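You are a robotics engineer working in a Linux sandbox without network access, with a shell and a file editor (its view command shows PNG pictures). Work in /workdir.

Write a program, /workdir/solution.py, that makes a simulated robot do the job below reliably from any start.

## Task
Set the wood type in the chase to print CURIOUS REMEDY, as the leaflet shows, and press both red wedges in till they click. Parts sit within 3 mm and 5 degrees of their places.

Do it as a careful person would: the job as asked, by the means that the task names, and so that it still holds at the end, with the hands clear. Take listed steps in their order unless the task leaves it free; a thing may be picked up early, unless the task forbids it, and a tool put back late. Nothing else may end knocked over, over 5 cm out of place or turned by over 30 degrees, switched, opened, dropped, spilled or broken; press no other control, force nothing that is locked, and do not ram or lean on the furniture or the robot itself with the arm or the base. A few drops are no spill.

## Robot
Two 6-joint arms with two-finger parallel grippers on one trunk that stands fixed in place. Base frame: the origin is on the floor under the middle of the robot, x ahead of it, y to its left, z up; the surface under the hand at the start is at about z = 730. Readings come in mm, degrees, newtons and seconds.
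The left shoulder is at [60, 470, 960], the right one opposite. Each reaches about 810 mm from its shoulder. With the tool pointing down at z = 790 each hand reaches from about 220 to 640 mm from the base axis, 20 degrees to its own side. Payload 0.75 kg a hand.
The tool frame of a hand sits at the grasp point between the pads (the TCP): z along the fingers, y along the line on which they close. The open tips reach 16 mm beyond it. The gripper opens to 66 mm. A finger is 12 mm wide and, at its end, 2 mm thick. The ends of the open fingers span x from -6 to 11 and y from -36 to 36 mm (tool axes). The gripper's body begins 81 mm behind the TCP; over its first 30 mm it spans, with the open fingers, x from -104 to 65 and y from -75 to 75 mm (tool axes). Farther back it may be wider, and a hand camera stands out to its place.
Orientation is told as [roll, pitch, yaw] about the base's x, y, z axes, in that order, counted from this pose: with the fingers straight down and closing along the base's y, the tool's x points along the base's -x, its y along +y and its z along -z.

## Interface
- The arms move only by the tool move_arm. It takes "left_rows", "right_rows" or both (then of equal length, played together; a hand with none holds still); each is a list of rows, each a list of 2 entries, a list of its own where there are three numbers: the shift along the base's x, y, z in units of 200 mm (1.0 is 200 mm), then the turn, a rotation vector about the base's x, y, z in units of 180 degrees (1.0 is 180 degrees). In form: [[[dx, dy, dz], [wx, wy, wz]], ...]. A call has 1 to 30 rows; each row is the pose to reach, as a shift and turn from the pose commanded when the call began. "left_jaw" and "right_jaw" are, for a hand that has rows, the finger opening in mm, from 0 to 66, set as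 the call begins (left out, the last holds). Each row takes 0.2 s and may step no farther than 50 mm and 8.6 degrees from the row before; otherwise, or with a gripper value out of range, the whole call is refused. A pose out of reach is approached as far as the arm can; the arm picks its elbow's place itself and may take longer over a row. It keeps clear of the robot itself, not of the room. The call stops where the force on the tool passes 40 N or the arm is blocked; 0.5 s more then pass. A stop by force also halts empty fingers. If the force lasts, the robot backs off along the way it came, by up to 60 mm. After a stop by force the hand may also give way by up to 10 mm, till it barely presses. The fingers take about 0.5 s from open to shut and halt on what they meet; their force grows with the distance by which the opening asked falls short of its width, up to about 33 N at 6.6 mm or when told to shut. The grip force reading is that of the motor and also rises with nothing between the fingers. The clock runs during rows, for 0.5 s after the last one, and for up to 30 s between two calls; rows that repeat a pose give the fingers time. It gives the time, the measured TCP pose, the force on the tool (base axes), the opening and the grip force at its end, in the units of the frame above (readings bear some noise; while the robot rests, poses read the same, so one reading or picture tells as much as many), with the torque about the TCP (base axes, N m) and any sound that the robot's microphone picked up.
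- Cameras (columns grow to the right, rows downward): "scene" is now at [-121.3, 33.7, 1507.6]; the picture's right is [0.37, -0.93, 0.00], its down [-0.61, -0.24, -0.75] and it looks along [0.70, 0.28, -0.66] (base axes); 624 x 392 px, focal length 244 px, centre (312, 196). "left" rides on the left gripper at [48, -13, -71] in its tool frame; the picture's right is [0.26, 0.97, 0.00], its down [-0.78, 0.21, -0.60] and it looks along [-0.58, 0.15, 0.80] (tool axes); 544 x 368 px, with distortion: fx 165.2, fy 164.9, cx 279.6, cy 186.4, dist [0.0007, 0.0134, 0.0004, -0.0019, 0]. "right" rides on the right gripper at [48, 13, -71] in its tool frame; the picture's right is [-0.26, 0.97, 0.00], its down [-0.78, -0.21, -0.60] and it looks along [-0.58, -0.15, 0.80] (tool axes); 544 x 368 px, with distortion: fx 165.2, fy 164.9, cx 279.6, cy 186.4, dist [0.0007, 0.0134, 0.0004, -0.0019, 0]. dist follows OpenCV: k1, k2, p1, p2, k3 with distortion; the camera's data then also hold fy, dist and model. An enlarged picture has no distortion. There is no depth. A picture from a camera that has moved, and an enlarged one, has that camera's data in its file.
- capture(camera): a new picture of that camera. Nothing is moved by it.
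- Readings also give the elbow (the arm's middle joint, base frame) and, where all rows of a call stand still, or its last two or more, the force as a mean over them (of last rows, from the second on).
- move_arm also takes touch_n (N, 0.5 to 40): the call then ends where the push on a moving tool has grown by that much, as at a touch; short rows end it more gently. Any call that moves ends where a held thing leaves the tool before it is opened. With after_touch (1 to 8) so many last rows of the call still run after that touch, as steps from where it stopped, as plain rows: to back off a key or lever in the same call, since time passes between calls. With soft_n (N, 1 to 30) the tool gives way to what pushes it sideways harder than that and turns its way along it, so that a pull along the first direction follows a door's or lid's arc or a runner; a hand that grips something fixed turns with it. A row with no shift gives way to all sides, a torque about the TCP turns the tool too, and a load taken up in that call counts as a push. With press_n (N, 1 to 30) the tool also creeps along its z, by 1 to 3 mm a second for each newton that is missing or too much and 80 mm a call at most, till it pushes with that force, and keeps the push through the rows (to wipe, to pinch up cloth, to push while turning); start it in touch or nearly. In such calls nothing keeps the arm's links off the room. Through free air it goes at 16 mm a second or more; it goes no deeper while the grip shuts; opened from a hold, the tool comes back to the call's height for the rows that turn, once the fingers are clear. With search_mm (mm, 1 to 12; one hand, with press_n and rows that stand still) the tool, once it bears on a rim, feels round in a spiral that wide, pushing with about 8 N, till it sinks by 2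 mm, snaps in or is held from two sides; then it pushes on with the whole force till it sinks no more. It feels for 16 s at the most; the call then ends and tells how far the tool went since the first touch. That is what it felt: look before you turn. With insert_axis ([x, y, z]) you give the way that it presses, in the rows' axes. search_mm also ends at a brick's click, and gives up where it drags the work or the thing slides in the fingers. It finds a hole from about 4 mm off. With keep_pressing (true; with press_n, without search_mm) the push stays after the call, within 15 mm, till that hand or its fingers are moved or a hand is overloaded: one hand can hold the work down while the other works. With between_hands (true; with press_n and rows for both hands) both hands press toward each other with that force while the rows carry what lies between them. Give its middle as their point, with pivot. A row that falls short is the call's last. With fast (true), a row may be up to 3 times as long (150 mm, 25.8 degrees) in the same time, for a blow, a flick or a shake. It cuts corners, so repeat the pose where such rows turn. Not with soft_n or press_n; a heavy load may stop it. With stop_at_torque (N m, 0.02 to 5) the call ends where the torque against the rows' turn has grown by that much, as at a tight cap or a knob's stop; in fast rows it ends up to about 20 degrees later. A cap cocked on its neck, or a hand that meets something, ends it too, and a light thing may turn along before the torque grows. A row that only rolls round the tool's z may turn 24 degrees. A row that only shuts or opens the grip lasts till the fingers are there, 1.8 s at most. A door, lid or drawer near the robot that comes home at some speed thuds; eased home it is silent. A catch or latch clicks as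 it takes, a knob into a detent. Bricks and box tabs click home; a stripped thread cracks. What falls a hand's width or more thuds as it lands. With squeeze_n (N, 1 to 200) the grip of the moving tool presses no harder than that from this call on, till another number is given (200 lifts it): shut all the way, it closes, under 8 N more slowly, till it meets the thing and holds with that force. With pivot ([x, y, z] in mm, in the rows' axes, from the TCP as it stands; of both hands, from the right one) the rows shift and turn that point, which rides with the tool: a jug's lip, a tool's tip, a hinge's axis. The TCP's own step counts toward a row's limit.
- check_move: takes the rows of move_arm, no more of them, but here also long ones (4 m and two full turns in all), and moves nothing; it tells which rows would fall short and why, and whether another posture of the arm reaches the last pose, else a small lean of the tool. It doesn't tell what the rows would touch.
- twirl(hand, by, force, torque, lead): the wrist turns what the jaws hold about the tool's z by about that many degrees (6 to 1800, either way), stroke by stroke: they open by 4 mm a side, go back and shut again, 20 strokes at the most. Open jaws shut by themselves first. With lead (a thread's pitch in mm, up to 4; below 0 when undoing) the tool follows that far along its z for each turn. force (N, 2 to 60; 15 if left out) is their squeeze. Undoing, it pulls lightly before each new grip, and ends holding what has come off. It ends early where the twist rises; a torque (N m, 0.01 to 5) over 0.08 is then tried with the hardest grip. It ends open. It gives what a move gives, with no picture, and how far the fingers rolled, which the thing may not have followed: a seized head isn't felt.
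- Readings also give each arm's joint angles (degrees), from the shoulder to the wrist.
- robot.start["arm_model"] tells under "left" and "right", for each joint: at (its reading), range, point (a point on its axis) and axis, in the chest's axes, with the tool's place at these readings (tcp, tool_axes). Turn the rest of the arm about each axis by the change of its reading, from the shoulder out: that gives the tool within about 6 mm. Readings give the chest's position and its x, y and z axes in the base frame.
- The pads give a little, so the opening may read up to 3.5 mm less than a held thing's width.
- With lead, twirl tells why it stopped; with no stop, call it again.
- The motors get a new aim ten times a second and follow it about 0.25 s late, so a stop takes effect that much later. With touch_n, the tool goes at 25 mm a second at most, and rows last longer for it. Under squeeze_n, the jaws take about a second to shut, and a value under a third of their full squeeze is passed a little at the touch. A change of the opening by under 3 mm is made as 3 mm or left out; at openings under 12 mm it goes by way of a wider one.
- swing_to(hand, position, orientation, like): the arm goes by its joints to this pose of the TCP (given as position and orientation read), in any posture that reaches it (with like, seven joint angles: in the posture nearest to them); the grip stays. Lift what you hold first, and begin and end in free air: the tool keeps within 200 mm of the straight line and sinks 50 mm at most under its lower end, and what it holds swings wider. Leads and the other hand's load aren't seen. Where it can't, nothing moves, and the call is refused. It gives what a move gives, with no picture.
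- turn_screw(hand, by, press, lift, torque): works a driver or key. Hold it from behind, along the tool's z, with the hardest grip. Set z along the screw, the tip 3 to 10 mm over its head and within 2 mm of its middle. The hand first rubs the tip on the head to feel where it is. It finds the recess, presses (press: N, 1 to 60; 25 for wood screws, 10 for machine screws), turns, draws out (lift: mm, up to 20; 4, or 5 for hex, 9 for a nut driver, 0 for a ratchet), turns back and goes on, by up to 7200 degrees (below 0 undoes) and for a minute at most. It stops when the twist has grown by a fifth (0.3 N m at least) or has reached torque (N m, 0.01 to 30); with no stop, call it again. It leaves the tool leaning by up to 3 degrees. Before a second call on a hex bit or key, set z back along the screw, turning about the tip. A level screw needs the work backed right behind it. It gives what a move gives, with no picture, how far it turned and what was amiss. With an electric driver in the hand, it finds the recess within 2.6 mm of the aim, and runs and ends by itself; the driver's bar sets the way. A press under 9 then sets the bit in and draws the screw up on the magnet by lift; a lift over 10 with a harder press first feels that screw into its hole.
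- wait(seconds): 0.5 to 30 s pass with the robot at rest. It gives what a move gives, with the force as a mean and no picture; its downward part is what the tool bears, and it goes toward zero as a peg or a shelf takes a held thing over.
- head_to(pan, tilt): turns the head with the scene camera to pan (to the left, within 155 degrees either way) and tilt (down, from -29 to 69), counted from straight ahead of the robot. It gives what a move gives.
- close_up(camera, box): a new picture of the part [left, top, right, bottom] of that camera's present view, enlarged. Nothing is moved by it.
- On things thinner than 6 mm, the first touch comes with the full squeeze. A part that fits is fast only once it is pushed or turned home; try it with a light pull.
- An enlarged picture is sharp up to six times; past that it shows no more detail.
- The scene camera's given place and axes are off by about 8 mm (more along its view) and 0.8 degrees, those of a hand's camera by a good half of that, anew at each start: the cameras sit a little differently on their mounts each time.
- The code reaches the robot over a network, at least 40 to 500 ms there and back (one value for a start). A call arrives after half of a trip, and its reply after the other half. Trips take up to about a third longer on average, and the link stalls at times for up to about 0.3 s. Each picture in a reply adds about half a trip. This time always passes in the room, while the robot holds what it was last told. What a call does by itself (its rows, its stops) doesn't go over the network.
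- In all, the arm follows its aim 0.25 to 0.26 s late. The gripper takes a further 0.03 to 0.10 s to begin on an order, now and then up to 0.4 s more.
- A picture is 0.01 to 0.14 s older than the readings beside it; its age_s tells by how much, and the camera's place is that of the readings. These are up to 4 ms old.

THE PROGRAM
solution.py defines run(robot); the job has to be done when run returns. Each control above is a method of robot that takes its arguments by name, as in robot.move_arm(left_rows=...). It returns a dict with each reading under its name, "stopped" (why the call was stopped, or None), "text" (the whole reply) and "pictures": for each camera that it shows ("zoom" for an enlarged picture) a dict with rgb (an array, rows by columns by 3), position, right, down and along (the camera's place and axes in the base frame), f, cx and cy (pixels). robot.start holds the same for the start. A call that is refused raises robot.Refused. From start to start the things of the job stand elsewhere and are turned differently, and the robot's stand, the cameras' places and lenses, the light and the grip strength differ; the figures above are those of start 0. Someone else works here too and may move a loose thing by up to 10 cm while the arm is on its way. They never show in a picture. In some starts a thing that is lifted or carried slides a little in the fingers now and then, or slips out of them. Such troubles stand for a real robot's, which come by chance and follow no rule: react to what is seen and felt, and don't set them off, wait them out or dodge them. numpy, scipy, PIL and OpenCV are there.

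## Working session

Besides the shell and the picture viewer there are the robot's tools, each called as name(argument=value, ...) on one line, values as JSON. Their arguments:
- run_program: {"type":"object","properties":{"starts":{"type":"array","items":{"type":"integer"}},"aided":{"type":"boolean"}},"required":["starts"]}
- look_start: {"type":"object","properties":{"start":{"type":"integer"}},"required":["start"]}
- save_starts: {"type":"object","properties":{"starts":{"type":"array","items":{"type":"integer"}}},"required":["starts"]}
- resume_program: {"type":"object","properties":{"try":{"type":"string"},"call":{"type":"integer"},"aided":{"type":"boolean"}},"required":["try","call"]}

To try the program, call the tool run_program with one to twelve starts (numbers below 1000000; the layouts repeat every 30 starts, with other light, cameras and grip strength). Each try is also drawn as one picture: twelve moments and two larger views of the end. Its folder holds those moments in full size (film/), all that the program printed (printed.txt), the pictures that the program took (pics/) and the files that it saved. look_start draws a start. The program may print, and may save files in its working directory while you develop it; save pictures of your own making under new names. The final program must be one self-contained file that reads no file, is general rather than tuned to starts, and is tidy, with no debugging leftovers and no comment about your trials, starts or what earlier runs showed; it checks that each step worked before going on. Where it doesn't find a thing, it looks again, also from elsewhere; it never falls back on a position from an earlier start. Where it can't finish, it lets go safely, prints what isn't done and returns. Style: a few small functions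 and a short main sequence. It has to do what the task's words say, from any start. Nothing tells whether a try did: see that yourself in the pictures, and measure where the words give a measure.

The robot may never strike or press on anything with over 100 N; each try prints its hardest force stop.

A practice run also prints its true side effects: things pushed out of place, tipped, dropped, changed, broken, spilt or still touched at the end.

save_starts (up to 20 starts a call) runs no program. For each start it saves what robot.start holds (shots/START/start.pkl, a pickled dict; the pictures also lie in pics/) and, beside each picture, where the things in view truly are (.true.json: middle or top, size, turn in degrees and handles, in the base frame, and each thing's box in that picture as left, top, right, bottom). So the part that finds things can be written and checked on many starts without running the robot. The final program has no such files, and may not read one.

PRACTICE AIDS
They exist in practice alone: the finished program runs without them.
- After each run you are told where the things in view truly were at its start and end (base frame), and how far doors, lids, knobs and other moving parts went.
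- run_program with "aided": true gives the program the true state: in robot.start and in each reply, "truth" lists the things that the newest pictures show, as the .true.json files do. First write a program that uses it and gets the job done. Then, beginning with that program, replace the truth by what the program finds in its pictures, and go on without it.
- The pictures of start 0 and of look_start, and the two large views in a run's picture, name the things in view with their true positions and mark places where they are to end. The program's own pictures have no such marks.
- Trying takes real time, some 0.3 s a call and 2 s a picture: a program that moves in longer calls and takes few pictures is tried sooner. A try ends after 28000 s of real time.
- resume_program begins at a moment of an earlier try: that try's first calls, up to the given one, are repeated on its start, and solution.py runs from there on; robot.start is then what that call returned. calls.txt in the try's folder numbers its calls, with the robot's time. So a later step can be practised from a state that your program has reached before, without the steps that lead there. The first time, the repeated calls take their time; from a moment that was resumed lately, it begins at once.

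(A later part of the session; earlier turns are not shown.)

```bash
cd /workdir && cat src/10_head.py src/20_vision.py
```

```text
"""Sets CURIOUS REMEDY in wood type in the chase and locks both rows with the red wedges.

The parts are found by matching their known shapes with the pictures. Every picture from a hand
also corrects the model of that arm. Lengths are in mm and poses are 4 x 4 matrices.
"""
import itertools
from collections import namedtuple
from contextlib import suppress
from functools import cache

import cv2
import numpy as np
from numpy.linalg import inv, norm
from scipy.linalg import block_diag
from scipy.ndimage import gaussian_filter, gaussian_filter1d
from scipy.spatial import ConvexHull
from scipy.spatial.transform import Rotation

# ---------------------------------------------------------------- the forme and its parts

# The leaflet's rows, each set from the right wall: the far one (+1), then the near one (-1).
ROWS = {1: ["star", *"CURIOUS"], -1: [*"REMEDY", "cog"]}

# Each sort's width, and the outlines of its face in tenths of a mm (x runs up the letter).
SORTS = {
    "star": (20, """83,0 28,23 -1,83 -26,25 -82,-1 -27,-24 1,-82 25,-26"""),
    "cog": (32, """137,-11 131,-2 102,13 101,32 120,55 111,77 77,71 62,85 64,118 44,127 22,104 7,102
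        -5,108 -19,133 -39,129 -42,97 -60,85 -93,97 -107,82 -91,53 -98,33 -132,24 -135,3 -105,-12
        -99,-31 -120,-58 -113,-76 -101,-78 -79,-71 -60,-86 -64,-117 -45,-128 -26,-111 0,-104 18,-134
        40,-128 42,-100 54,-87 64,-85 93,-98 107,-80 92,-53 97,-37 128,-25 | 43,12 41,-18 18,-40
        -14,-40 -33,-25 -39,-12 -37,6 -20,26 1,41 25,37"""),
    "C": (26, """138,-22 141,55 128,105 63,106 65,94 105,87 120,64 125,22 120,-4 93,-33 54,-48
        20,-54 -57,-48 -89,-35 -108,-21 -120,-3 -127,18 -126,55 -108,90 -62,96 -59,109 -129,109
        -145,53 -143,-23 -117,-67 -94,-85 -68,-98 -34,-108 25,-108 79,-93 107,-74 119,-60"""),
    "D": (26, """132,58 103,89 47,109 -30,110 -97,93 -129,65 -144,25 -144,-110 -132,-109 -122,-81
        114,-81 122,-85 131,-110 145,-109 145,13 | 122,-10 119,-22 98,-30 -83,-31 -121,-22 -126,11
        -118,30 -90,48 -36,57 27,56 64,51 91,41 116,19"""),
    "E": (24, """145,86 72,86 73,72 111,70 121,66 122,-4 108,-21 28,-22 22,-15 13,-15 12,36 42,42
        45,55 9,57 -42,56 -41,44 -9,37 -10,-12 -28,-21 -106,-21 -105,-17 -124,-12 -122,76 -67,87
        -67,100 -144,97 -145,-100 -131,-98 -126,-79 -119,-72 121,-72 130,-99 145,-99"""),
    "I": (14, """145,50 131,50 124,24 -116,24 -125,29 -132,51 -145,48 -145,-50 -132,-49 -124,-24
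        -42,-23 121,-23 128,-31 131,-50 145,-50"""),
    "M": (32, """141,139 127,138 122,112 -104,112 -126,121 -131,139 -145,141 -146,42 -135,42 -124,69
        36,67 47,56 12,39 -144,-9 -144,-18 45,-77 44,-89 11,-94 -117,-94 -125,-90 -132,-69 -145,-67
        -145,-137 -133,-136 -128,-116 -110,-111 94,-112 116,-116 128,-136 139,-136 140,-59 -48,1
        138,61"""),
    "O": (26, """146,11 133,54 118,74 97,90 43,108 -31,109 -83,97 -120,72 -142,35 -146,-15 -132,-59
        -101,-90 -40,-110 36,-110 88,-97 124,-70 138,-44 | 129,9 123,-23 110,-39 80,-53 42,-58
        -37,-59 -81,-51 -103,-40 -118,-28 -123,-2 -116,17 -82,51 -28,59 49,58 83,52 110,40
        120,30"""),
    "R": (26, """144,-110 143,13 133,41 119,59 89,73 43,74 8,63 -16,34 -121,86 -131,109 -145,110
        -145,46 -18,-12 -20,-37 -121,-38 -131,-11 -145,-12 -145,-108 -130,-108 -125,-92 -108,-84
        97,-84 124,-89 132,-109 | 122,3 121,-37 6,-38 1,-34 3,6 28,26 87,30 110,21"""),
    "S": (26, """134,90 69,89 70,70 101,63 112,55 124,22 123,-6 111,-33 100,-45 73,-54 50,-34 24,50
        9,73 -5,90 -31,106 -51,110 -83,108 -103,100 -128,73 -143,31 -143,-50 -130,-109 -57,-109
        -55,-91 -99,-80 -112,-63 -122,-35 -125,13 -118,32 -106,52 -81,59 -63,59 -44,46 -31,19 -4,-62
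        17,-90 55,-108 88,-105 117,-91 137,-60 144,-20 143,42"""),
    "U": (26, """144,109 135,110 129,90 122,85 -67,85 -112,71 -136,43 -144,18 -144,-18 -133,-48
        -107,-72 -80,-82 -55,-85 107,-85 123,-89 132,-109 144,-109 144,-8 131,-10 126,-33 120,-37
        -62,-36 -86,-30 -104,-19 -115,-1 -115,16 -98,49 -65,68 114,68 127,61 131,38 143,38"""),
    "Y": (26, """144,110 133,108 129,90 110,82 -31,26 -122,26 -130,59 -145,60 -145,-54 -132,-54
        -109,-21 -27,-21 98,-73 119,-79 131,-109 144,-111 144,-4 135,-5 128,-28 116,-29 30,5 15,16
        35,34 100,58 122,59 131,42 143,42"""),
}
SYMMETRIC = {"star", "cog", "I", "O", "bar", "wedge"}  # the same after half a turn
BODY, RELIEF = 20.3, 2.5  # heights of a block and of the face on it
INNER_X, INNER_Y, WALL, FLOOR, RIM = 46.75, 103.85, 14.05, 5.9, 15.85  # the chase
ROW_X = 28.4  # from the middle of the chase to the middle of a row
ZONE = np.array([530.0, 0, 740])  # the middle of the strip of board that the hands can reach

BOARD, IRON, STONE = (108, 118, 132), (72, 72, 80), (170, 162, 150)
WOOD, BROWN, RED = (205, 165, 110), (150, 92, 52), (150, 45, 42)
INK, BLACK = (48, 46, 50), (35, 35, 35)


class Mishap(Exception):
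    """A step did not work out."""


# ---------------------------------------------------------------- poses and shapes

def pose(position=(0, 0, 0), rotation=np.eye(3)):
    T = np.eye(4)
    T[:3, :3], T[:3, 3] = rotation, position
    return T


def turn(x=0, y=0, z=0):
    """The pose turned by this rotation vector, in degrees."""
    return pose(rotation=Rotation.from_rotvec([x, y, z], degrees=True).as_matrix())


def shift(x=0, y=0, z=0):
    return pose((x, y, z))


def apply(T, points):
    return np.asarray(points) @ T[:3, :3].T + T[:3, 3]


def nudge(T, step):
    """T shifted by step[:3] and turned about its own origin by step[3:] / 100 rad."""
    return pose(T[:3, 3] + step[:3], Rotation.from_rotvec(step[3:] / 100).as_matrix() @ T[:3, :3])


def between(A, B):
    """The nudge that takes A to B."""
    spin = Rotation.from_matrix(B[:3, :3] @ A[:3, :3].T).as_rotvec()
    return np.r_[B[:3, 3] - A[:3, 3], 100 * spin]


# The ways to lie level: upright, on two sides, on the face and on the other two sides.
RESTS = [turn(), turn(x=90), turn(y=90), turn(x=180), turn(x=-90), turn(y=-90)]


def box(xs, ys, zs):
    return np.array(list(itertools.product(xs, ys, zs)), float)


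class Shape:
    """Coloured convex solids, perhaps with a raised face, and points along their edges."""

    def __init__(self, solids, face="", length=np.inf):
        self.solids, edges = [], []
        for corners, colour in solids:
            planes = np.unique(ConvexHull(corners).equations.round(5) + 0.0, axis=0)
            touches = abs(corners @ planes[:, :3].T + planes[:, 3]) < 0.01
            edges += [(corners[i], corners[j], False)
                      for i, j in itertools.combinations(range(len(corners)), 2)
                      if (touches[i] & touches[j]).sum() > 1]
            self.solids.append((planes, np.array(colour, float)))
        self.loops = [np.array([[*p.split(","), 10 * BODY] for p in loop.split()], float) / 10
                      for loop in face.split("|") if loop]
        edges += [(a, b, True) for loop in self.loops for a, b in zip(loop, np.roll(loop, -1, 0))]
        counts = [int(norm(b - a)) + 1 for a, b, _ in edges]
        rows = np.array([[*a + (b - a) * (i + 0.5) / count, *(b - a) / count, inked]
                         for (a, b, inked), count in zip(edges, counts) for i in range(count)])
        rows = rows[abs(rows[:, 1]) < length / 2]
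        self.points, self.tangents, self.inked = rows[:, :3], rows[:, 3:6], rows[:, 6] > 0
        self.solid_corners = [corners for corners, _ in solids]
        self.corners = np.vstack(self.solid_corners)
        self.size = np.ptp(self.corners, axis=0)
        self.radius = norm(self.size) / 2
        self.surface = self.points + np.outer(self.inked, (0, 0, RELIEF))

    def lying(self, spin):
        """The pose in which, so turned, it touches a level top with its middle over the origin."""
        x, y, _ = apply(spin, self.corners).mean(0)
        return shift(-x, -y, -apply(spin, self.surface)[:, 2].min()) @ spin


def chase_shape():
    x, y = INNER_X + WALL, INNER_Y + WALL
    solids = [(box((-x, x), (-y, y), (0, FLOOR - 0.1)), IRON),
              (box((1 - x, x - 1), (1 - y, y - 1), (FLOOR - 1, FLOOR)), STONE)]
    for s in (-1, 1):
        solids += [(box((s * INNER_X, s * x), (-y, y), (FLOOR, RIM)), IRON),
                   (box((-10.35, 10.35), (s * (INNER_Y + 6.4), s * y), (FLOOR, RIM)), IRON),
                   (box((s * 10.35, s * INNER_X), (INNER_Y, y), (FLOOR, RIM)), IRON),
                   (box((s * 10.35, s * INNER_X), (-INNER_Y, -y), (FLOOR, RIM)), IRON),
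                   (box((s * 12.4, s * 44.4), (88.6, 103.1), (FLOOR, FLOOR + 0.05)), RED),
                   (box((s * 16.3, s * 40.5), (106.8, 114.9), (RIM, RIM + 0.05)), RED)]
    return Shape(solids, length=2 * y - 1)  # its outer ends cannot be told from their shadows


SHAPES = {name: Shape([(box((-18, 18), (-width / 2, width / 2), (0, BODY)), WOOD)], face)
          for name, (width, face) in SORTS.items()}
SHAPES["bar"] = Shape([(box((-10, 10), (-109.9, 109.9), (0, 12)), BROWN)])
SHAPES["wedge"] = Shape([(np.vstack([box((-17.65, 17.65), (-4.7, 4.7), (0,)),
                                     box((-17.65, 17.65), (-8, 8), (7.75, 20.7))]), RED)])
SHAPES["chase"] = chase_shape()


# ---------------------------------------------------------------- seeing

def slack(*sigmas):
    """The covariance of a nudge: how far a thing may lie from where it is thought to be."""
    return np.diag(np.square(sigmas, dtype=float))


FIXED = slack(0.01, 0.01, 0.01, 0.01, 0.01, 0.01)
KNOWN = slack(0.7, 0.7, 0.02, 0.02, 0.02, 2)
ROUGH = slack(2, 2, 0.02, 0.02, 0.02, 4)
VAGUE = slack(4, 4, 0.02, 0.02, 0.02, 12)
TOSSED = slack(4, 4, 4, 15, 15, 10)
HUE_FIRST = np.eye(3) - 0.6 / 3  # plays down brightness, which shadows change
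SURE = 0.92  # a score that only a thing which is really there reaches
DICE = np.random.default_rng(0)


class Thing:
    """A shape at a pose. A fit tells how many edge points show and what share of them agrees."""

    def __init__(self, name, T, slack=KNOWN, shape=None):
        self.name, self.T, self.slack, self.shape = name, T, slack, shape or SHAPES[name]
        self.shown = self.agrees = 0
        self.fallen = False

    @property
    def middle(self):
        return apply(self.T, (0, 0, self.shape.size[2] / 2))

    @property
    def rest(self):
        """The number of the way in which it lies; 0 is upright."""
        return np.argmax([rest[2, :3] @ self.T[2, :3] for rest in RESTS])

    def is_at(self, T, within):
        """Whether all corners lie within so many mm, along x, y and z, of where T puts them."""
        corners = self.shape.corners
        return any((abs(apply(inv(T @ turn(z=flip)) @ self.T, corners) - corners) < within).all()
                   for flip in ((0, 180) if self.name in SYMMETRIC else (0,)))


class View:
    """A picture without distortion and its camera's pose T, whose slack a fit narrows."""

    def __init__(self, image, f, centre, T):
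        self.image, self.f, self.centre, self.T = image, f, np.array(centre), T
        self.slack = self.fitted = FIXED
        self.hidden, self.white = np.zeros(image.shape[:2], np.uint8), np.inf

    def meter(self):
        """Tells from the board's brightness above which level the shapes' colours burn out."""
        self.white = 230 * BOARD[1] / np.median(self.image[self.hidden == 0, 1])

    def project(self, points):
        local = (points - self.T[:3, 3]) @ self.T[:3, :3]
        return self.centre + self.f * local[..., :2] / np.maximum(local[..., 2:], 1e-3)

    def rays(self, pixels):
        rays = np.c_[(pixels - self.centre) / self.f, np.ones(len(pixels))] @ self.T[:3, :3].T
        return rays / norm(rays, axis=1, keepdims=True)

    def pixels(self):
        return np.indices(self.hidden.shape)[::-1].reshape(2, -1).T

    def shows(self, pixels):
        """Which of the pixels lie in the picture, and not on a finger."""
        inside = ((pixels > 4) & (pixels < np.subtract(self.hidden.shape[::-1], 5))).all(1)
        inside[inside] = self.hidden[tuple(pixels[inside].astype(int).T[::-1])] == 0
        return inside

    def frames(self, place, span):
        return self.shows(self.project(place + box(*[(-span, span)] * 2, (0, 25)))).all()

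    def cover(self, mask, points, margin):
        outline = cv2.convexHull(self.project(points).clip(-3e4, 3e4).astype(np.int32))
        cv2.fillConvexPoly(mask, outline, 1)
        cv2.polylines(mask, [outline], True, 1, int(2 * margin))

    def overhead(self, centre, span, grain):
        """The picture as if the camera looked straight down, at grain mm a pixel about centre."""
        half = int(span / grain)
        top = View(np.zeros((2 * half + 1, 2 * half + 1)), (self.T[2, 3] - centre[2]) / grain,
                   (0, 0), pose(self.T[:3, 3], np.diag([1, -1, -1])))
        top.centre, top.white = half - top.project(centre), self.white
        source = self.project(self.T[:3, 3] + top.rays(top.pixels())).astype(np.float32)
        blur = 0.3 * grain * self.f / norm(centre - self.T[:3, 3])
        top.image = cv2.remap(cv2.GaussianBlur(self.image, (0, 0), blur),
                              source.reshape(*top.hidden.shape, 2), None, cv2.INTER_LINEAR,
                              borderValue=BOARD)
        return top


def view_of(picture):
    rgb, f, centre = picture["rgb"], picture["f"], np.array([picture["cx"], picture["cy"]])
    if "dist" in picture:
        lens = [np.array([[f, 0, centre[0]], [0, fy, centre[1]], [0, 0, 1]])
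                for fy in (picture["fy"], f)]
        rgb = cv2.undistort(rgb, lens[0], np.array(picture["dist"]), None, lens[1])
    axes = np.transpose([picture["right"], picture["down"], picture["along"]])
    return View(rgb.astype(np.float32), f, centre - 0.5,
                pose(picture["position"], Rotation.from_matrix(axes).as_matrix()))


def cast(things, eye, rays):
    """For each ray, the distance to the first thing that it meets and the colour there."""
    depth, colours = np.full(len(rays), 1e5), np.tile(np.array(BOARD, float), (len(rays), 1))
    for thing in things:
        miss = norm(np.cross(rays, thing.middle - eye), axis=1)
        near = np.flatnonzero(miss < thing.shape.radius + 1)
        origin, local = apply(inv(thing.T), eye), rays[near] @ thing.T[:3, :3]
        for planes, colour in thing.shape.solids if len(near) else ():
            slope = planes[:, :3] @ local.T + 1e-9
            reach = -(planes[:, :3] @ origin + planes[:, 3])[:, None] / slope
            entries = np.where(slope < 0, reach, -1e5)
            entry, leave = entries.max(0), np.where(slope > 0, reach, 1e5).min(0)
            hit = (0 < entry) & (entry < leave) & (entry < depth[near])
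            faces = entries[:, hit].argmax(0)
            light = 0.55 + 0.45 * (planes[faces, :3] @ thing.T[2, :3]).clip(-0.3, 1)
            grazed = (slope[faces, hit] > -0.2) & (light < 0.8)  # such a side looks grey
            depth[near[hit]] = entry[hit]
            colours[near[hit]] = light[:, None] * np.where(grazed[:, None], BOARD, colour)
    return depth, colours


def render(view, things):
    """For each pixel, the distance to the things and the colour that they would show."""
    eye, rays, size = view.T[:3, 3], view.rays(view.pixels()), view.hidden.shape
    depth, colours = cast(things, eye, rays)
    for thing, height in itertools.product(things, (0.3, 1)):
        if thing.shape.loops:
            T = thing.T @ shift(z=height * RELIEF)
            face = [(16 * view.project(apply(T, loop))).clip(-1e6, 1e6).astype(np.int32)
                    for loop in thing.shape.loops]
            ink = np.flatnonzero(cv2.fillPoly(0 * view.hidden, face, 1, cv2.LINE_8, 4))
            reach = (apply(T, (0, 0, BODY)) - eye) @ T[:3, 2] / (rays[ink] @ T[:3, 2])
            colours[ink[(0 < reach) & (reach < depth[ink] + 1)]] = INK
    return depth.reshape(size), colours.reshape(*size, 3).astype(np.float32)


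def visible_edges(view, things, others=()):
    """Edge points that should show: owner, own place, normal in the picture, colours beside."""
    eye, parts = view.T[:3, 3], []
    for k, thing in enumerate(things):
        own, tangents, inked = thing.shape.points.copy(), thing.shape.tangents, thing.shape.inked
        sights = apply(inv(thing.T), eye) - own
        slanted = inked & (sights[:, 2] < 0.45 * norm(sights, axis=1))
        own[inked & (np.cross(tangents, sights)[:, 2] > 0), 2] += RELIEF
        parts.append((np.full(len(own), k), own, apply(thing.T, own),
                      tangents @ thing.T[:3, :3].T, inked, slanted))
    owner, own, points, tangents, inked, slanted = map(np.concatenate, zip(*parts))
    pixels = view.project(points)
    strides = view.project(points + tangents) - pixels
    evenly = norm(strides, axis=1) > 3.5 * (0.618 * np.arange(len(points)) % 1) + 0.1
    evenly &= view.shows(pixels) & ~slanted
    owner, own, points, inked, pixels, strides = [
        c[evenly] for c in (owner, own, points, inked, pixels, strides)]
    normals = strides[:, ::-1] * (-1, 1) / norm(strides, axis=1, keepdims=True)
    rays = view.rays(np.vstack([pixels, pixels - 1.5 * normals, pixels + 1.5 * normals]))
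    depth, colours = cast([*things, *others], eye, rays)
    _, before, after = colours.reshape(3, -1, 3)
    before[inked] = INK
    clear = depth[:len(points)] > norm(points - eye, axis=1) - 0.5
    low, high = np.minimum((before, after), view.white)
    clear &= (norm(np.log(high / low), axis=1) > 0.3) & (norm(high - low, axis=1) > 25)
    return [c[clear] for c in (owner, own, pixels, normals, before, after)]


def find_edges(view, pixels, normals, before, after, reach):
    """Places along each normal, and how much each looks like the expected change of colour."""
    steps = np.arange(-reach - 3, reach + 3.1, 0.5)
    lines = pixels[:, None] + steps[:, None] * normals[:, None]
    aside = normals[:, None, ::-1] * (-1, 1)
    profile = sum(cv2.remap(view.image, (lines + k * aside).astype(np.float32), None,
                            cv2.INTER_LINEAR, borderMode=cv2.BORDER_REPLICATE)
                  for k in (-1, 0, 1)) / 3
    before, after = np.minimum((before, after), view.white)
    contrast = (after - before) @ HUE_FIRST @ HUE_FIRST
    slope = gaussian_filter1d(np.einsum("nmc,nc->nm", profile, contrast), 1.6, order=1)
    left, mid, right = slope[:, 4:-6], slope[:, 5:-5], slope[:, 6:-4]
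    rows, columns = peaks = np.nonzero((mid > left) & (mid >= right) & (mid > 0))
    change = np.diff(np.log(profile[rows, [columns + 1, columns + 9]] + 20), axis=0)[0] @ HUE_FIRST
    wanted = (np.log((after + 20) / (before + 20)) @ HUE_FIRST)[rows]
    doubt = 0.8 * wanted.std(1)  # the more the hues differ, the less the brightness matters
    wanted += (change - wanted).mean(1).clip(-doubt, doubt)[:, None]
    size = norm(wanted, axis=1)
    along = (change * wanted).sum(1) / size
    alike = along > np.maximum(0.25 * size, 0.7 * norm(change, axis=1))
    places, scores = np.zeros(mid.shape), np.zeros(mid.shape)
    places[peaks] = steps[columns + 5] + (left - right)[peaks] / (left - 2 * mid + right)[peaks] / 4
    scores[peaks] = alike * np.minimum(along / size, 1) ** 2
    return places, scores


def linearise(view, things, owner, own, normals):
    """Pixels and depths of edge points, and how a nudge of camera or things moves them across."""
    frames = np.array([thing.T for thing in things])[owner]
    levers = np.einsum("nij,nj->ni", frames[:, :3, :3], own)
    sights = levers + frames[:, :3, 3] - view.T[:3, 3]
    local = sights @ view.T[:3, :3]
    pull = np.c_[normals, -(normals * local[:, :2]).sum(1) / local[:, 2]]
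    pull = view.f / local[:, 2:] * pull @ view.T[:3, :3].T
    slopes = np.zeros((len(owner), 1 + len(things), 6))
    slopes[:, 0] = -np.c_[pull, np.cross(sights, pull) / 100]
    slopes[np.arange(len(owner)), owner + 1] = np.c_[pull, np.cross(levers, pull) / 100]
    return view.project(sights + view.T[:3, 3]), local[:, 2], slopes.reshape(len(owner), -1)


def fit(view, things, others=(), tries=1, enough=0.68):
    """Moves the camera and the things, within their slack, till their edges match the picture.

    The others only stand in the way. While the match is poor, it tries again from other poses.
    Returns the share of the edge points that agree.
    """
    movers = [view, *things]
    starts, covariance = [m.T for m in movers], block_diag(*[m.slack for m in movers])
    prior, results = inv(covariance), []

    def place(step):
        for mover, start, part in zip(movers, starts, step.reshape(-1, 6)):
            mover.T = nudge(start, part)

    def descend(step, bolds):
        place(step)
        for bold in bolds:
            owner, own, pixels, normals, before, after = visible_edges(view, things, others)
            if len(owner) < 10:
                return 0, 0 * step, prior, np.zeros((4, len(things)))
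            slopes = linearise(view, things, owner, own, normals)[2]
            reach = np.hypot(2, bold * np.sqrt((slopes @ covariance * slopes).sum(1))).clip(0, 60)
            places, scores = find_edges(view, pixels, normals, before, after, int(reach.max()) + 1)
            for narrow in (0.45, 0.35, 0.27, 0.2):
                now, depth, slopes = linearise(view, things, owner, own, normals)
                misses = places - ((now - pixels) * normals).sum(1)[:, None]
                scale = np.maximum(0.5, narrow * reach)
                odds = scores / (4 + (misses / scale[:, None]) ** 2)
                best = np.arange(len(owner)), odds.argmax(1)
                trust = scores[best] * odds[best] / (odds.sum(1) + 3e-4)
                weighted = slopes.T * trust / (8 * (scale ** 2 + misses[best] ** 2))
                normal = weighted @ slopes + prior
                step = step + np.linalg.solve(normal, weighted @ misses[best] - prior @ step)
                place(step)
        agree = (scores[best] > 0) & (abs(misses[best]) < np.maximum(0.7, 0.3 * view.f / depth))
        outline = np.ptp(after / before, axis=1) > 0.001  # not just a change of shade
        inked = outline & (before == INK).all(1)
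        counts = [np.bincount(owner[chosen], minlength=len(things))
                  for chosen in (outline, outline & agree, inked, inked & agree)]
        return agree[outline].mean() if outline.any() else 0, step, normal, np.array(counts)

    draws = DICE.multivariate_normal(np.zeros(len(prior)), covariance, tries)
    draws[0] = draws[:, 6 + 6 * (view.slack is FIXED):] = 0  # only the first free mover is drawn
    for draw in draws:
        results.append(descend(draw, (3, 2.2, 1.5, 1, 0.6, 0.3, 0.1, 0)))
        if results[-1][0] > enough:
            break
    share, step, normal, counts = max(results, key=lambda result: result[0])
    place(step)
    view.fitted = inv(normal)[:6, :6]
    for thing, shown, agreeing, inked, read in zip(things, *counts):
        legible = (2 * read + 4) / (inked + 4)  # the body alone fits any sort, any way up
        thing.shown, thing.agrees = shown, min(agreeing / max(shown, 1), legible)
    return share


def hues(image):
    return (np.log(image + 20) @ HUE_FIRST).astype(np.float32)


def likeness(view, thing, image, others=()):
    """How well the thing and a margin, as the view would show them, match at places in image."""
    depth, drawn = render(view, [thing])
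    mask = cv2.dilate(((depth < 1e5) | (drawn == INK).all(2)).astype(np.uint8), np.ones((7, 7)))
    drawn = (render(view, [thing, *others])[1] if others else drawn).clip(0, view.white)
    return cv2.matchTemplate(hues(image), hues(cv2.GaussianBlur(drawn, (0, 0), 0.6)),
                             cv2.TM_CCOEFF_NORMED, mask=mask)


def best_guess(view, name, place, span):
    """The score and the pose at which the named thing, upright, matches best near place."""
    shape, guesses = SHAPES[name], []
    grain, centre = max(1.25, shape.radius / 40), place + (0, 0, shape.size[2] / 2)
    whole = view.overhead(centre, shape.radius + 5 + span, grain)
    frame = view.overhead(centre, shape.radius + 5, grain)
    for yaw in np.arange(0, 180 if name in SYMMETRIC else 360, 140 * grain / shape.radius):
        T = pose(place) @ turn(z=yaw)
        scores = likeness(frame, Thing(name, T), whole.image)
        _, score, _, peak = cv2.minMaxLoc(np.nan_to_num(scores, posinf=0))
        x, y = grain * (np.array(peak) - len(scores) // 2)
        guesses.append((score, shift(x, -y) @ T))
    return max(guesses, key=lambda guess: guess[0])


def rate(view, thing, others, tries=1):
    """Fits the thing and scores it: over SURE if it is there."""
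    fit(view, [thing], others, tries)
    top = view.overhead(thing.middle, thing.shape.radius + 5, max(0.6, thing.shape.radius / 100))
    return likeness(top, thing, top.image, others).item() + thing.agrees / 2


def candidates(view, names, place, span, others):
    """Named things that might stand near place, with their scores."""
    guesses = sorted(((*best_guess(view, name, place, span), name) for name in names),
                     key=lambda guess: -guess[0])
    for _, T, name in guesses[:3]:
        for flip in (0,) if name in SYMMETRIC else (0, 180):
            thing = Thing(name, T @ turn(z=flip), ROUGH)
            yield rate(view, thing, others), thing


def strokes(image):
    """By how much each pixel is darker than what lies around it, if it is part of a thin line."""
    return cv2.morphologyEx(image, cv2.MORPH_BLACKHAT, np.ones((13, 13)))


def warm(view, known):
    """A mask of the wood, ink and red in the view, less the known things."""
    red, green, blue = cv2.split(cv2.GaussianBlur(view.image, (0, 0), 1))
    covered = view.hidden.copy()
    for thing in known:
        view.cover(covered, apply(thing.T, thing.shape.corners), 2)
    mask = (red - blue > 0.16 * (red + blue)) & (red > 45) | (green - blue > 45)
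    mask |= cv2.dilate(strokes(red), np.ones((7, 7))) > 115
    return cv2.morphologyEx(np.uint8(mask & (covered == 0)), cv2.MORPH_CLOSE, np.ones((11, 11)))


def patches(view, mask, height):
    """Place, at that height, and half extent of each patch of the mask that could be a part."""
    mask = cv2.morphologyEx(mask.astype(np.uint8), cv2.MORPH_OPEN, np.ones((9, 9)))
    for outline in cv2.findContours(mask, cv2.RETR_EXTERNAL, cv2.CHAIN_APPROX_NONE)[0]:
        rays = view.rays(outline[:, 0])
        if rays[:, 2].max() < -0.3:
            points = view.T[:3, 3] + rays * (height - view.T[2, 3]) / rays[:, 2:]
            place, span = (points.min(0) + points.max(0)) / 2, np.ptp(points, axis=0).max() / 2
            if span < 160 and -260 < place[0] - ZONE[0] < 165:
                yield place, span


def relief_map(things, margin=4, lift=2):
    """A function that gives the height at some points, with all things made wider and taller.

    The first of the things stands on the board.
    """
    heights = np.full((1200, 2000), things[0].T[2, 3], np.float32)
    solids = [apply(thing.T, corners) + (0, 1000, lift + RELIEF * bool(thing.shape.loops))
              for thing in things for corners in thing.shape.solid_corners]
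    for corners in sorted(solids, key=lambda corners: corners[:, 2].max()):
        outline = cv2.convexHull(corners[:, 1::-1].round().astype(np.int32))
        cv2.fillConvexPoly(heights, outline, corners[:, 2].max())
    widen = cv2.dilate if margin > 0 else cv2.erode
    heights = widen(heights, np.ones((2 * abs(margin) + 1,) * 2))
    return lambda points: heights[(points[..., 0] + 0.5).astype(int).clip(0, 1199),
                                  (points[..., 1] + 1000.5).astype(int).clip(0, 1999)]
```

```bash
cd /workdir && cat src/25_fallen.py src/30_arm.py src/40_bench.py
```

```text
# ---------------------------------------------------------------- parts that have fallen

PALETTE = np.array([BOARD, WOOD, BROWN, RED])  # all greys count as the first
QUARTER_TURNS = Rotation.create_group("O").as_matrix()


def tints(colours):
    return -np.diff(np.log(np.add(colours, 20.0)))


def kind_of(colours):
    return norm(tints(colours)[..., None, :] - tints(PALETTE), axis=-1).argmin(-1)


def evidence(view, known):
    """For each pixel, the distance to the known things, and the odds of each kind of colour.

    Odds run from -1 to 1, against what those things would show. The view itself teaches the hues.
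    """
    depth, drawn = render(view, known)
    seen, usual = [np.moveaxis((25 * tints(colours) + 12).astype(int).clip(0, 47), -1, 0)
                   for colours in (cv2.GaussianBlur(view.image, (0, 0), 0.7), PALETTE)]
    expected, (counts, prior) = kind_of(drawn), np.zeros((2, len(PALETTE), 48, 48))
    too_red = (expected == 0) & (seen[0] > usual[0, 1])  # for a grey
    np.add.at(counts, (expected, *seen), (view.hidden == 0) & ~too_red)
    prior[(range(len(PALETTE)), *usual)] = 300
    counts = gaussian_filter(counts, (0, 0.7, 0.7)) + gaussian_filter(prior, (0, 2.5, 2.5))
    odds = np.log(counts / counts.sum((1, 2), keepdims=True) + 1e-4)[:, seen[0], seen[1]]
    odds = ((odds - np.take_along_axis(odds, expected[None], 0)) / 1.5).clip(-1, 1)
    dark = strokes(np.log(view.image[..., 0] + 20))
    ink = (4 * dark - 0.8).clip(0, 1) * (expected == 0) * (drawn != INK).any(2)
    odds[0], odds[1] = odds[0] + ink, np.minimum(odds[1], 1 - 2 * ink)
    odds[:, [0, -1]] = odds[:, :, [0, -1]] = odds[:, view.hidden > 0] = 0
    return depth, odds


def skin(shape):
    """Points spread over a part, from its middle, with their normals and kinds of colour."""
    (planes, colour), step = shape.solids[0], shape.radius ** 0.5 / 1.8
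    grid = box(*[size * (np.arange(0.5, count) / count - 0.5)
                 for size, count in zip(shape.size, np.round(shape.size / step))])
    gaps = (grid + (0, 0, shape.size[2] / 2)) @ planes[:, :3].T + planes[:, 3]
    rows, faces = np.nonzero((gaps > -step) & (gaps.max(1, keepdims=True) < 0))
    normals = planes[faces, :3]
    points, inked = grid[rows] - gaps[rows, faces, None] * normals, np.zeros(len(rows), bool)
    for loop in shape.loops:
        outline = loop[:, :2].astype(np.float32)
        inked ^= [cv2.pointPolygonTest(outline, (x, y), False) > 0 for x, y, _ in points]
    inked &= normals[:, 2] > 0.9
    return points + np.outer(inked, (0, 0, RELIEF)), normals, kind_of(colour) * ~inked


def locate(views, name, place, known, size=600):
    """The part near place, lying any way, whose outlines fit the views best, and a score up to 1.

    Poses are bred: the best tenth stays, and the rest are its shifted and turned copies.
    """
    shape, height = SHAPES[name], relief_map(known, -1, 0)
    points, normals, kinds = skin(shape)
    sightings = [(view, *evidence(view, known)) for view in views]

    def judge(spins, middles):
        spots, outward = points @ spins.swapaxes(1, 2), normals @ spins.swapaxes(1, 2)
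        spots += middles[:, None]
        scores = (0.5 if name == "bar" else 0.01) * (spins[:, 2, 2] - 1)  # upright is likelier
        scores -= 0.006 * abs((spots[..., 2] - height(spots)).min(1))  # it must rest on something
        for view, depth, odds in sightings:
            sights, last = view.T[:3, 3] - spots, np.subtract(depth.shape[::-1], 1)
            u, v = np.moveaxis(view.project(spots).round().clip(0, last).astype(int), 2, 0)
            reach = norm(sights, axis=2)
            areas = (sights * outward).sum(2).clip(0) * (reach < depth[v, u] + 1) / reach ** 3
            weight = 4 * norm(view.T[:3, 3] - place) ** 2 / len(views)
            scores += weight * (areas * odds[kinds, v, u]).mean(1)
        return scores

    spins, middles = Rotation.random(size, DICE).as_matrix(), np.tile(place, (size, 1))
    few = size // 10
    for scale in np.geomspace(12, 0.5, 36):
        steps = scale * DICE.normal(size=(size, 6)) * DICE.uniform(0.2, 1, (size, 1))
        steps[:few] = 0
        spins = Rotation.from_rotvec(1.25 * steps[:, 3:] / shape.radius).as_matrix() @ spins
        spins[-2 * few:] = spins[-2 * few:] @ DICE.choice(QUARTER_TURNS, 2 * few)
        middles = middles + steps[:, :3]
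        scores = judge(spins, middles)
        best = np.resize(np.argsort(-scores)[:few], size)
        spins, middles = spins[best], middles[best]
    return scores.max(), Thing(name, pose(middles[0], spins[0]) @ shift(z=-shape.size[2] / 2))


# ---------------------------------------------------------------- the arms

DOWN = turn(y=180)  # the tool with its fingers straight down
TIP = shift(4.7, 0, 15.8)  # the point between the ends of the fingers, from the TCP
SPAN = 605.9  # from shoulder to wrist with the elbow straight
HAND = 215.6  # from wrist to finger ends
STIFFNESS = np.array([1.5, 3.0, 3.0, 0.3, 0.5, 0.2])  # of the joints, N m a degree
Stop = namedtuple("Stop", "T pace force", defaults=(25, (0, 0, 0)))  # pace is in mm a row
NEAR = [80, 0, 480, 270]  # the part of a hand's picture that shows the work


def finger(gap, side, body=False):
    """Corners of a finger's end or, generously, of its body; the origin is between the ends."""
    sections = ([(-26, 17, 5, 25, -53), (-35, 22, 6, 30, -68)] if body else
                [(-5, 5, -0.1, 1.6, 0), (-23.4, 14.8, 4.9, 24.7, -51.6)])
    return np.vstack([box((x0, x1), side * (gap / 2 + np.array([y0, y1])), (z,))
                      for x0, x1, y0, y1, z in sections])


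class Arm:
    """One arm: its model, the errors of that model, and moves that allow for its soft joints."""

    def __init__(self, robot, side):
        self.robot, self.side = robot, side
        start, used = robot.start, [0, 1, 3, 4, 5, 6]
        model = start["arm_model"][side]
        chest = pose(start["chest position"], np.transpose(start["chest axes"]))
        self.points = apply(chest, model["point"])[used]
        axes = np.array(model["axis"])[used] @ chest[:3, :3].T
        self.axes = axes / norm(axes, axis=1, keepdims=True)
        self.limits = (np.array(model["range"])[used] + (0.5, -0.5)).T
        self.q = self.zero = np.array(model["at"])[used]
        axes = Rotation.from_matrix(np.transpose(model["tool_axes"])).as_matrix()
        self.rest = chest @ pose(model["tcp"], axes)
        self.aim = self.held = self.grip = self.source = None
        self.parked = self.clicked = False
        self.read(start)
        self.told_mount = inv(self.forward(self.q)[0]) @ view_of(start["pictures"][side]).T
        self.mount = inv(TIP) @ self.told_mount
        # Errors of the arm's foot (a nudge), of its joints (degrees) and of its hand (a nudge).
        self.errors = np.zeros(18)
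        self.covariance = np.diag(np.repeat([15, 2, 2, 2, 1.5, 1], 3) ** 2.0)

    def forward(self, q):
        """The TCP's pose as read at joint angles q, and its nudge for a degree of each joint."""
        T, axes, points = np.eye(4), [], []
        spins = Rotation.from_rotvec(self.axes * (q - self.zero)[:, None], degrees=True)
        for axis, point, spin in zip(self.axes, self.points, spins.as_matrix()):
            axes.append(T[:3, :3] @ axis)
            points.append(apply(T, point))
            T = T @ pose(point - spin @ point, spin)
        T = T @ self.rest
        return T, np.radians(np.c_[np.cross(axes, T[:3, 3] - points), 100 * np.array(axes)].T)

    def inverse(self, T, q):
        """The joint angles near q at which the TCP reads T, or None."""
        for _ in range(60):
            now, slopes = self.forward(q)
            error = between(now, T)
            if norm(error) < 0.002:
                return np.r_[q[:5], (q[5] + 180) % 360 - 180]
            step = np.linalg.solve(slopes.T @ slopes + 0.001 * np.eye(6), slopes.T @ error)
            q = q + step / max(1, abs(step).max() / 25)
            q[2] = max(q[2], 15)
        return None

    def frames(self, errors):
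        shoulder = pose(self.points[1])
        return nudge(shoulder, errors[:6]) @ inv(shoulder), TIP @ nudge(np.eye(4), errors[12:])

    def tips(self, q, errors=None):
        """Where the finger ends truly are at joint readings q."""
        errors = self.errors if errors is None else errors
        foot, hand = self.frames(errors)
        return foot @ self.forward(q + errors[6:12])[0] @ hand

    def solve(self, T):
        """The joint readings that put the finger ends at T, or None."""
        foot, hand = self.frames(self.errors)
        T = inv(foot) @ T @ inv(hand)
        bearings = [np.arctan2(*(p - self.points[0])[1::-1]) for p in (T[:3, 3], self.points[4])]
        waist = self.zero[0] + self.axes[0, 2] * np.degrees(bearings[0] - bearings[1])
        seed = np.array([waist, 30, 80, 0, 70, 0])
        spin = Rotation.from_matrix(self.forward(seed)[0][:3, :3].T @ T[:3, :3]).as_quat()
        seed[5] = np.degrees(2 * np.arctan2(spin[2], spin[3])) * self.axes[5] @ self.rest[:3, 2]
        q = self.inverse(T, seed)
        if q is None:
            return None
        q = q - self.errors[6:12]
        within = (q > self.limits[0]).all() and (q < self.limits[1]).all()
        return q if within and q[2] > 24 and q[4] > 12 else None

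    @property
    def T(self):
        return self.tips(self.q)

    def read(self, reply):
        angles = Rotation.from_euler("xyz", reply[f"{self.side}_orientation"], degrees=True)
        told = pose(reply[f"{self.side}_position"], angles.as_matrix()) @ DOWN
        joints = np.delete(reply[f"{self.side}_joint angles"], 2)
        q = self.inverse(told, joints)
        self.q, self.gap = joints if q is None else q, reply[f"{self.side}_finger_gap"]
        self.clicked |= "snap" in reply["text"] or "click" in reply["text"]

    def anchor(self):
        """Rises and swings to a pose of its own choice, so that the robot's aim is known."""
        rows = [[[0, 0, z / 200], [0, 0, 0]] for z in (5, 12, 22, 34, 45)]
        self.read(self.robot.move_arm(**{f"{self.side}_rows": rows}))
        T = shift(z=10) @ self.forward(self.q)[0]
        angles = Rotation.from_matrix((T @ DOWN)[:3, :3]).as_euler("xyz", degrees=True)
        reply = self.robot.swing_to(hand=self.side, position=T[:3, 3].tolist(),
                                    orientation=angles.tolist())
        self.read(reply)
        if reply["stopped"]:
            raise Mishap(f"the {self.side} arm is not free: {reply['stopped']}")
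        self.aim = self.inverse(T, self.q)

    def lead(self, q, way, force):
        """How far the aim must lie beyond q against weight, friction and a force on the tool."""
        T, slopes = self.forward(q)
        sag = norm((T[:3, 3] - self.points[1])[:2]) / 420
        friction = np.array([0.17, 0.3 + 0.47 * sag, 0.22, 0.14, 0.18, 0.14])
        wrench = np.r_[force, np.cross(T[:3, :3] @ TIP[:3, 3], force) / 100]
        torques = np.degrees(wrench @ slopes) / 1000
        return friction * way - (0, sag, 0.33, 0, 0, 0) + torques / STIFFNESS

    def send(self, aims, jaw=None):
        """Plays these joint aims, with more between them where a step is too long for a row."""
        rows = [self.aim]
        for aim in np.clip(aims, *self.limits):
            step = between(self.forward(rows[-1])[0], self.forward(aim)[0])
            count = int(max(norm(step[:3]) / 45, norm(step[3:]) / 13.5)) + 1
            rows += list(np.linspace(rows[-1], aim, count + 1)[1:])
        for first in range(1, len(rows), 22):
            start, part = self.forward(self.aim)[0], rows[first:first + 22]
            steps = [between(start, self.forward(aim)[0]) for aim in part]
            order = {f"{self.side}_rows": [[(step[:3] / 200).tolist(),
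                                            (step[3:] / 100 / np.pi).tolist()] for step in steps]}
            if jaw is not None:
                order[f"{self.side}_jaw"] = float(np.clip(jaw, 0, 66))
            reply = self.robot.move_arm(**order)
            self.read(reply)
            self.aim, self.parked = part[-1], False
            if reply["stopped"]:
                self.aim = None
                raise Mishap(f"the {self.side} arm was stopped: {reply['stopped']}")

    def move(self, *stops, jaw=None, pause=0):
        """Sets the jaws, waits some rows, and takes the finger ends through the stops."""
        if self.aim is None:
            self.anchor()
        aims, start, pushing = [self.aim] * pause, self.q, np.zeros(3)
        for T, pace, force in stops:
            goal, here, last = self.solve(T), self.tips(start), start
            if goal is None:
                raise Mishap(f"the {self.side} arm cannot reach {T[:3, 3].round()}")
            count = int(max(norm(between(here, T)[:3]) / pace, abs(goal - start).max() / 5)) + 2
            for share in np.sin(np.linspace(0, np.pi / 2, count + 1)[1:]) ** 2:
                q = start + share * (goal - start)
                dip = max(0, min(T[2, 3], here[2, 3]) - self.tips(q)[2, 3])
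                q[1] += dip / self.forward(q)[1][2, 1]
                way = np.clip((q - last) * count ** 2 / 0.3, -1, 1)
                aims.append(q + self.lead(q, way, pushing + share * (force - pushing)))
                last = q
            start, pushing = goal, np.array(force)
        self.send(aims, jaw)

    def park(self):
        """Takes the hand up and aside, clear of the work and of the head's view."""
        home = shift(290, 580 * np.sign(self.points[1, 1]), 1000) @ DOWN
        if not self.parked:
            rise = [Stop(shift(z=800 - self.T[2, 3]) @ self.T)] if self.T[2, 3] < 790 else []
            self.move(*rise, Stop(home, 40))
        self.parked = True

    def settle(self, T, within):
        """Corrects the pose in free air till it is within so many mm of T along x, y and z."""
        goal, bias = self.solve(T), 0
        for attempt in range(4):
            if (abs(between(self.T, T)[:3]) < np.multiply(within, 1 + 0.2 * attempt)).all():
                break
            bias = np.clip(bias + 0.3 * (goal - self.q), -0.5, 0.5)
            way = np.clip((goal - self.q) / 0.12, -1, 1)
            self.send([goal + bias + self.lead(goal, way, (0, 0, 0))])

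    def snap(self, part):
        """An enlarged picture from the hand, with the fingers marked as in the way."""
        view = view_of(self.robot.close_up(camera=self.side, box=part)["pictures"]["zoom"])
        q = self.inverse(view.T @ inv(self.told_mount), self.q)
        self.q = self.q if q is None else q
        view.T = self.T @ self.mount
        for side, body in itertools.product((-1, 1), (False, True)):
            view.cover(view.hidden, apply(self.T, finger(self.gap, side, body)), 3)
        return view

    def find_fingers(self):
        """Measures where the camera sits from the outline of the open fingers."""
        for spin in (20, -40, 60, -20):
            view = self.snap([170, 100, 390, 249])
            dark = 0.33 * np.percentile(view.image, 75)
            view.image = (BLACK + 2 * np.maximum(view.image - dark, 0)).astype(np.float32)
            view.hidden[:], view.T, view.slack = 0, self.mount, slack(8, 8, 10, 0.5, 0.5, 0.5)
            fingers = Shape([(finger(self.gap, side), BLACK) for side in (-1, 1)])
            if fit(view, [Thing("fingers", np.eye(4), FIXED, fingers)], (), 40, 0.85) > 0.75:
                self.mount = view.T
                return
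            self.move(Stop(self.T @ turn(z=spin)))
        raise Mishap(f"the {self.side} hand's camera does not show its fingers")

    def play(self):
        """The slack of the held part: it can slide between the pads, but hardly across them."""
        T = self.T
        spread = block_diag(T[:3, :3], T[:3, :3])
        spread[:3, 3:] = np.cross(T[:3, :3].T, self.held.T[:3, 3] - T[:3, 3]).T / 100
        return spread @ slack(2.5, 0.6, 2.5, 1.5, 5, 1.5) @ spread.T

    def camera_slopes(self):
        here = self.T @ self.mount
        return np.transpose([between(here, self.tips(self.q, self.errors + step) @ self.mount)
                             for step in 0.01 * np.eye(18)]) / 0.01

    def learn(self, view):
        """Corrects the arm's model by a fitted view, as a Kalman filter does."""
        gain = self.covariance @ self.camera_slopes().T @ inv(view.slack)
        for _ in range(3):
            self.errors = self.errors + gain @ between(self.T @ self.mount, view.T)
        self.covariance -= gain @ (view.slack - view.fitted) @ gain.T
        self.covariance += np.diag(np.repeat([0.25, 0.03, 0.04, 0.08, 0.1, 0.05], 3) ** 2)


# ---------------------------------------------------------------- keeping track of the parts

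SEATED = (3, 6, 3.5)  # how far a part's corners may seem to lie from their places


class Bench:
    """The robot and what it knows: the chase, the parts set in it and the loose ones."""

    def __init__(self, robot):
        self.robot = robot
        self.arms = [Arm(robot, "left"), Arm(robot, "right")]
        self.chase = self.head = self.outline = None
        self.loose, self.set = [], []

    @property
    def level(self):
        return self.chase.T[2, 3]

    @property
    def things(self):
        return [self.chase, *self.set, *self.loose]

    def besides(self, thing):
        return [other for other in self.things if other is not thing]

    def missing(self):
        names = ["bar", *ROWS[1], *ROWS[-1], "wedge", "wedge"]
        for thing in self.set + self.loose:
            names.remove(thing.name)
        return names

    def park(self, but=None):
        for arm in self.arms:
            if arm is not but:
                arm.park()

    def head_view(self, place, zoom=5):
        """An enlarged picture of that place from the head."""
        size = np.array(self.head.hidden.shape[::-1])
        middle = np.clip(self.head.project(place), size / zoom / 2, size - size / zoom / 2)
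        part = np.r_[middle - size / zoom / 2, middle + size / zoom / 2].round().astype(int)
        view = view_of(self.robot.close_up(camera="scene", box=part.tolist())["pictures"]["zoom"])
        view.T, view.white = self.head.T, self.head.white
        return view

    def find_chase(self):
        """Finds the chase, which from then on fixes the head's pose and the board's level."""
        for pan in (0, 30, -30):
            self.robot.head_to(pan=pan, tilt=45)
            self.head = view_of(self.robot.capture(camera="scene")["pictures"]["scene"])
            rough = best_guess(self.head, "chase", ZONE, 450)[1][:3, 3]
            view = self.head_view(rough)
            view.meter()
            chase = Thing("chase", best_guess(view, "chase", rough, 15)[1],
                          slack(5, 5, 4, 0.01, 0.01, 5))
            view.slack = slack(8, 8, 8, 1.4, 1.4, 1.4)
            if fit(view, [chase], (), 20, 0.85) > 0.55:
                self.chase, chase.slack = chase, FIXED
                self.head.T, self.head.white = view.T, view.white
                return
        raise Mishap("the chase was not found")

    def view_on(self, views, place, span):
        """One of the views that shows all within span of the place, else a new one."""
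        for view in views:
            if view.frames(place, span):
                return view
        views.append(self.head_view(place))
        return views[-1]

    def add_strays(self, views):
        """Adds missing parts that stand on the board, the surest first. Tells if there were any."""
        spots, found, count = [], [], len(self.loose)
        for view in views:
            spots += patches(view, warm(view, self.set + self.loose), self.level + 12)
        spots.sort(key=lambda spot: -spot[1])
        for k, (place, span) in enumerate(spots):
            inside = any(norm(place - other) + span <= wide + 6 for other, wide in spots[:k])
            if span > 16 and not inside:
                place, names = np.r_[place[:2], self.level], set(self.missing())
                view = self.view_on(views, place, min(span + 10, 60))
                found += candidates(view, names - {"bar"}, place, span - 10, self.things)
                if span > 70 and "bar" in names:
                    view = self.view_on(views, place, 130)
                    found += candidates(view, ["bar"], place, 50, self.things)
        for score, thing in sorted(found, key=lambda pair: -pair[0]):
            if score > SURE and thing.name in self.missing():
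                under = relief_map(self.things, -3)(apply(thing.T, thing.shape.points))
                if under.max() < self.level + 1:
                    self.loose.append(thing)
        return len(self.loose) > count

    def gone(self, things, views):
        """Those of the things that the head does not see where they are thought to be."""
        for thing in list(things):
            trial = Thing(thing.name, thing.T, ROUGH)
            view = self.view_on(views, thing.T[:3, 3], thing.shape.radius)
            score = rate(view, trial, self.besides(thing), 3)
            note("gone?", thing.name, score, between(thing.T, trial.T))
            if score < SURE or not trial.is_at(thing.T, SEATED):
                yield thing
            elif not trial.is_at(thing.T, 2):
                thing.T, thing.slack = trial.T, ROUGH

    def survey(self):
        """Checks with the head camera that the loose parts are in place, and finds the others."""
        self.park()
        views = [self.head_view(ZONE + (0, y, 0)) for y in range(-480, 481, 240)]
        for thing in self.gone(self.loose, views):
            self.loose.remove(thing)
        for rows in ((), (-180, 220)):
            if self.missing():
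                views += [self.head_view(ZONE + (x, y, 0))
                          for x in rows for y in range(-480, 721, 300)]
            while self.missing() and self.add_strays(views):
                pass
        for name in self.missing():
            self.search(name, views)
        for arm, y in itertools.product(self.arms, (0, 220, 440)):
            if self.missing():
                place = ZONE + (0, y * np.sign(arm.points[1, 1]), 60)
                for view in self.look_from(arm, place, [0]):
                    self.search(self.missing()[0], [view])

    def search(self, name, views):
        """Examines the places where the views show something like the missing part."""
        kind, tried = kind_of(SHAPES[name].solids[0][1]), []
        guesses = [locate([view], name, place, self.things, 200)
                   for view in views for place, span in patches(
                       view, evidence(view, self.things)[1][kind] > 0.3, self.level + 20)
                   if span > 7]
        for score, guess in sorted(guesses, key=lambda pair: -pair[0]):
            note("guess", name, score, guess.middle)
            if score > 0.35 and all(norm(guess.middle - place) > 25 for place in tried):
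                tried.append(guess.middle)
                if self.examine(guess):
                    return

    def look_from(self, arm, place, yaws):
        """Views of the place from the hand, turned by each of these angles that it can."""
        x, y, _ = place - arm.points[1]
        outward, views = pose(place) @ turn(z=np.degrees(np.arctan2(y, x))) @ turn(y=-15), []
        self.park(but=arm)
        for yaw in yaws:
            with suppress(Mishap):
                arm.move(Stop(outward @ turn(z=yaw) @ shift(-45, 0, 65) @ DOWN, 35), jaw=66)
                views.append(self.look(arm))
        return views

    def examine(self, guess):
        """Looks at a part from all sides, and adds it as it lies. Tells whether it was there."""
        self.park()
        views = [self.head_view(guess.middle)]
        for arm in sorted(self.arms, key=lambda arm: norm(guess.middle - arm.points[1])):
            if len(views) < 4:
                views += self.look_from(arm, guess.middle, (-150, -80, 0, 80, 150))
        score, thing = locate(views, guess.name, guess.middle, self.things)
        note("examined", guess.name, len(views), score, thing.middle, thing.T[:3, 2], thing.T[:3, 0])
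        thing.fallen = score > 0.35 and len(views) > 1
        if thing.fallen:
            self.loose.append(thing)
        return thing.fallen

    def look(self, arm):
        """Takes a picture from the hand, and corrects by it the arm and the standing parts."""
        view, slopes = arm.snap(NEAR), arm.camera_slopes()
        view.slack = slopes @ arm.covariance @ slopes.T
        view.meter()
        held = [arm.held] if arm.held else []
        standing = {thing: thing.T for thing in self.besides(arm.held)}
        for thing in held:
            thing.T = arm.T @ inv(arm.grip)
        if len(visible_edges(view, list(standing), held)[0]) < (80 if held else 40):
            view.slack = FIXED
            return view
        share = fit(view, list(standing), held, tries=16)
        for thing, T in standing.items():
            if share < 0.35 or thing.shown < 25 or thing.agrees < 0.45:
                thing.T = T
            elif thing is not self.chase:
                thing.slack = KNOWN
        if share < 0.35:
            raise Mishap(f"the {arm.side} hand's picture does not fit")
        arm.learn(view)
        view.T, view.slack = arm.T @ arm.mount, FIXED
        return view

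    def calibrate(self, arm):
        """Looks at the parts near the arm from a safe height, to learn most of its errors."""
        for thing in sorted(self.loose, key=lambda thing: norm(thing.middle - arm.points[1]))[:3]:
            x, y, _ = thing.middle - arm.points[1]
            above = pose(thing.middle + (0, 0, 75)) @ turn(z=np.degrees(np.arctan2(y, x)))
            with suppress(Mishap):
                arm.move(Stop(above @ turn(y=-10) @ DOWN, 35))
                self.look(arm)
                break
        arm.park()

    def measure(self, view, thing, spread):
        """Fits one part in a hand's view, more widely if need be. Tells whether it was found."""
        best, wide = Thing(thing.name, thing.T, spread), Thing(thing.name, thing.T, 9 * spread)
        if fit(view, [best], self.besides(thing), tries=8) < 0.6:
            if fit(view, [wide], self.besides(thing), tries=20) > best.agrees + 0.15:
                best = wide
        thing.agrees = best.agrees
        if best.agrees > 0.3:
            thing.T = best.T
        return best.agrees > 0.3
```

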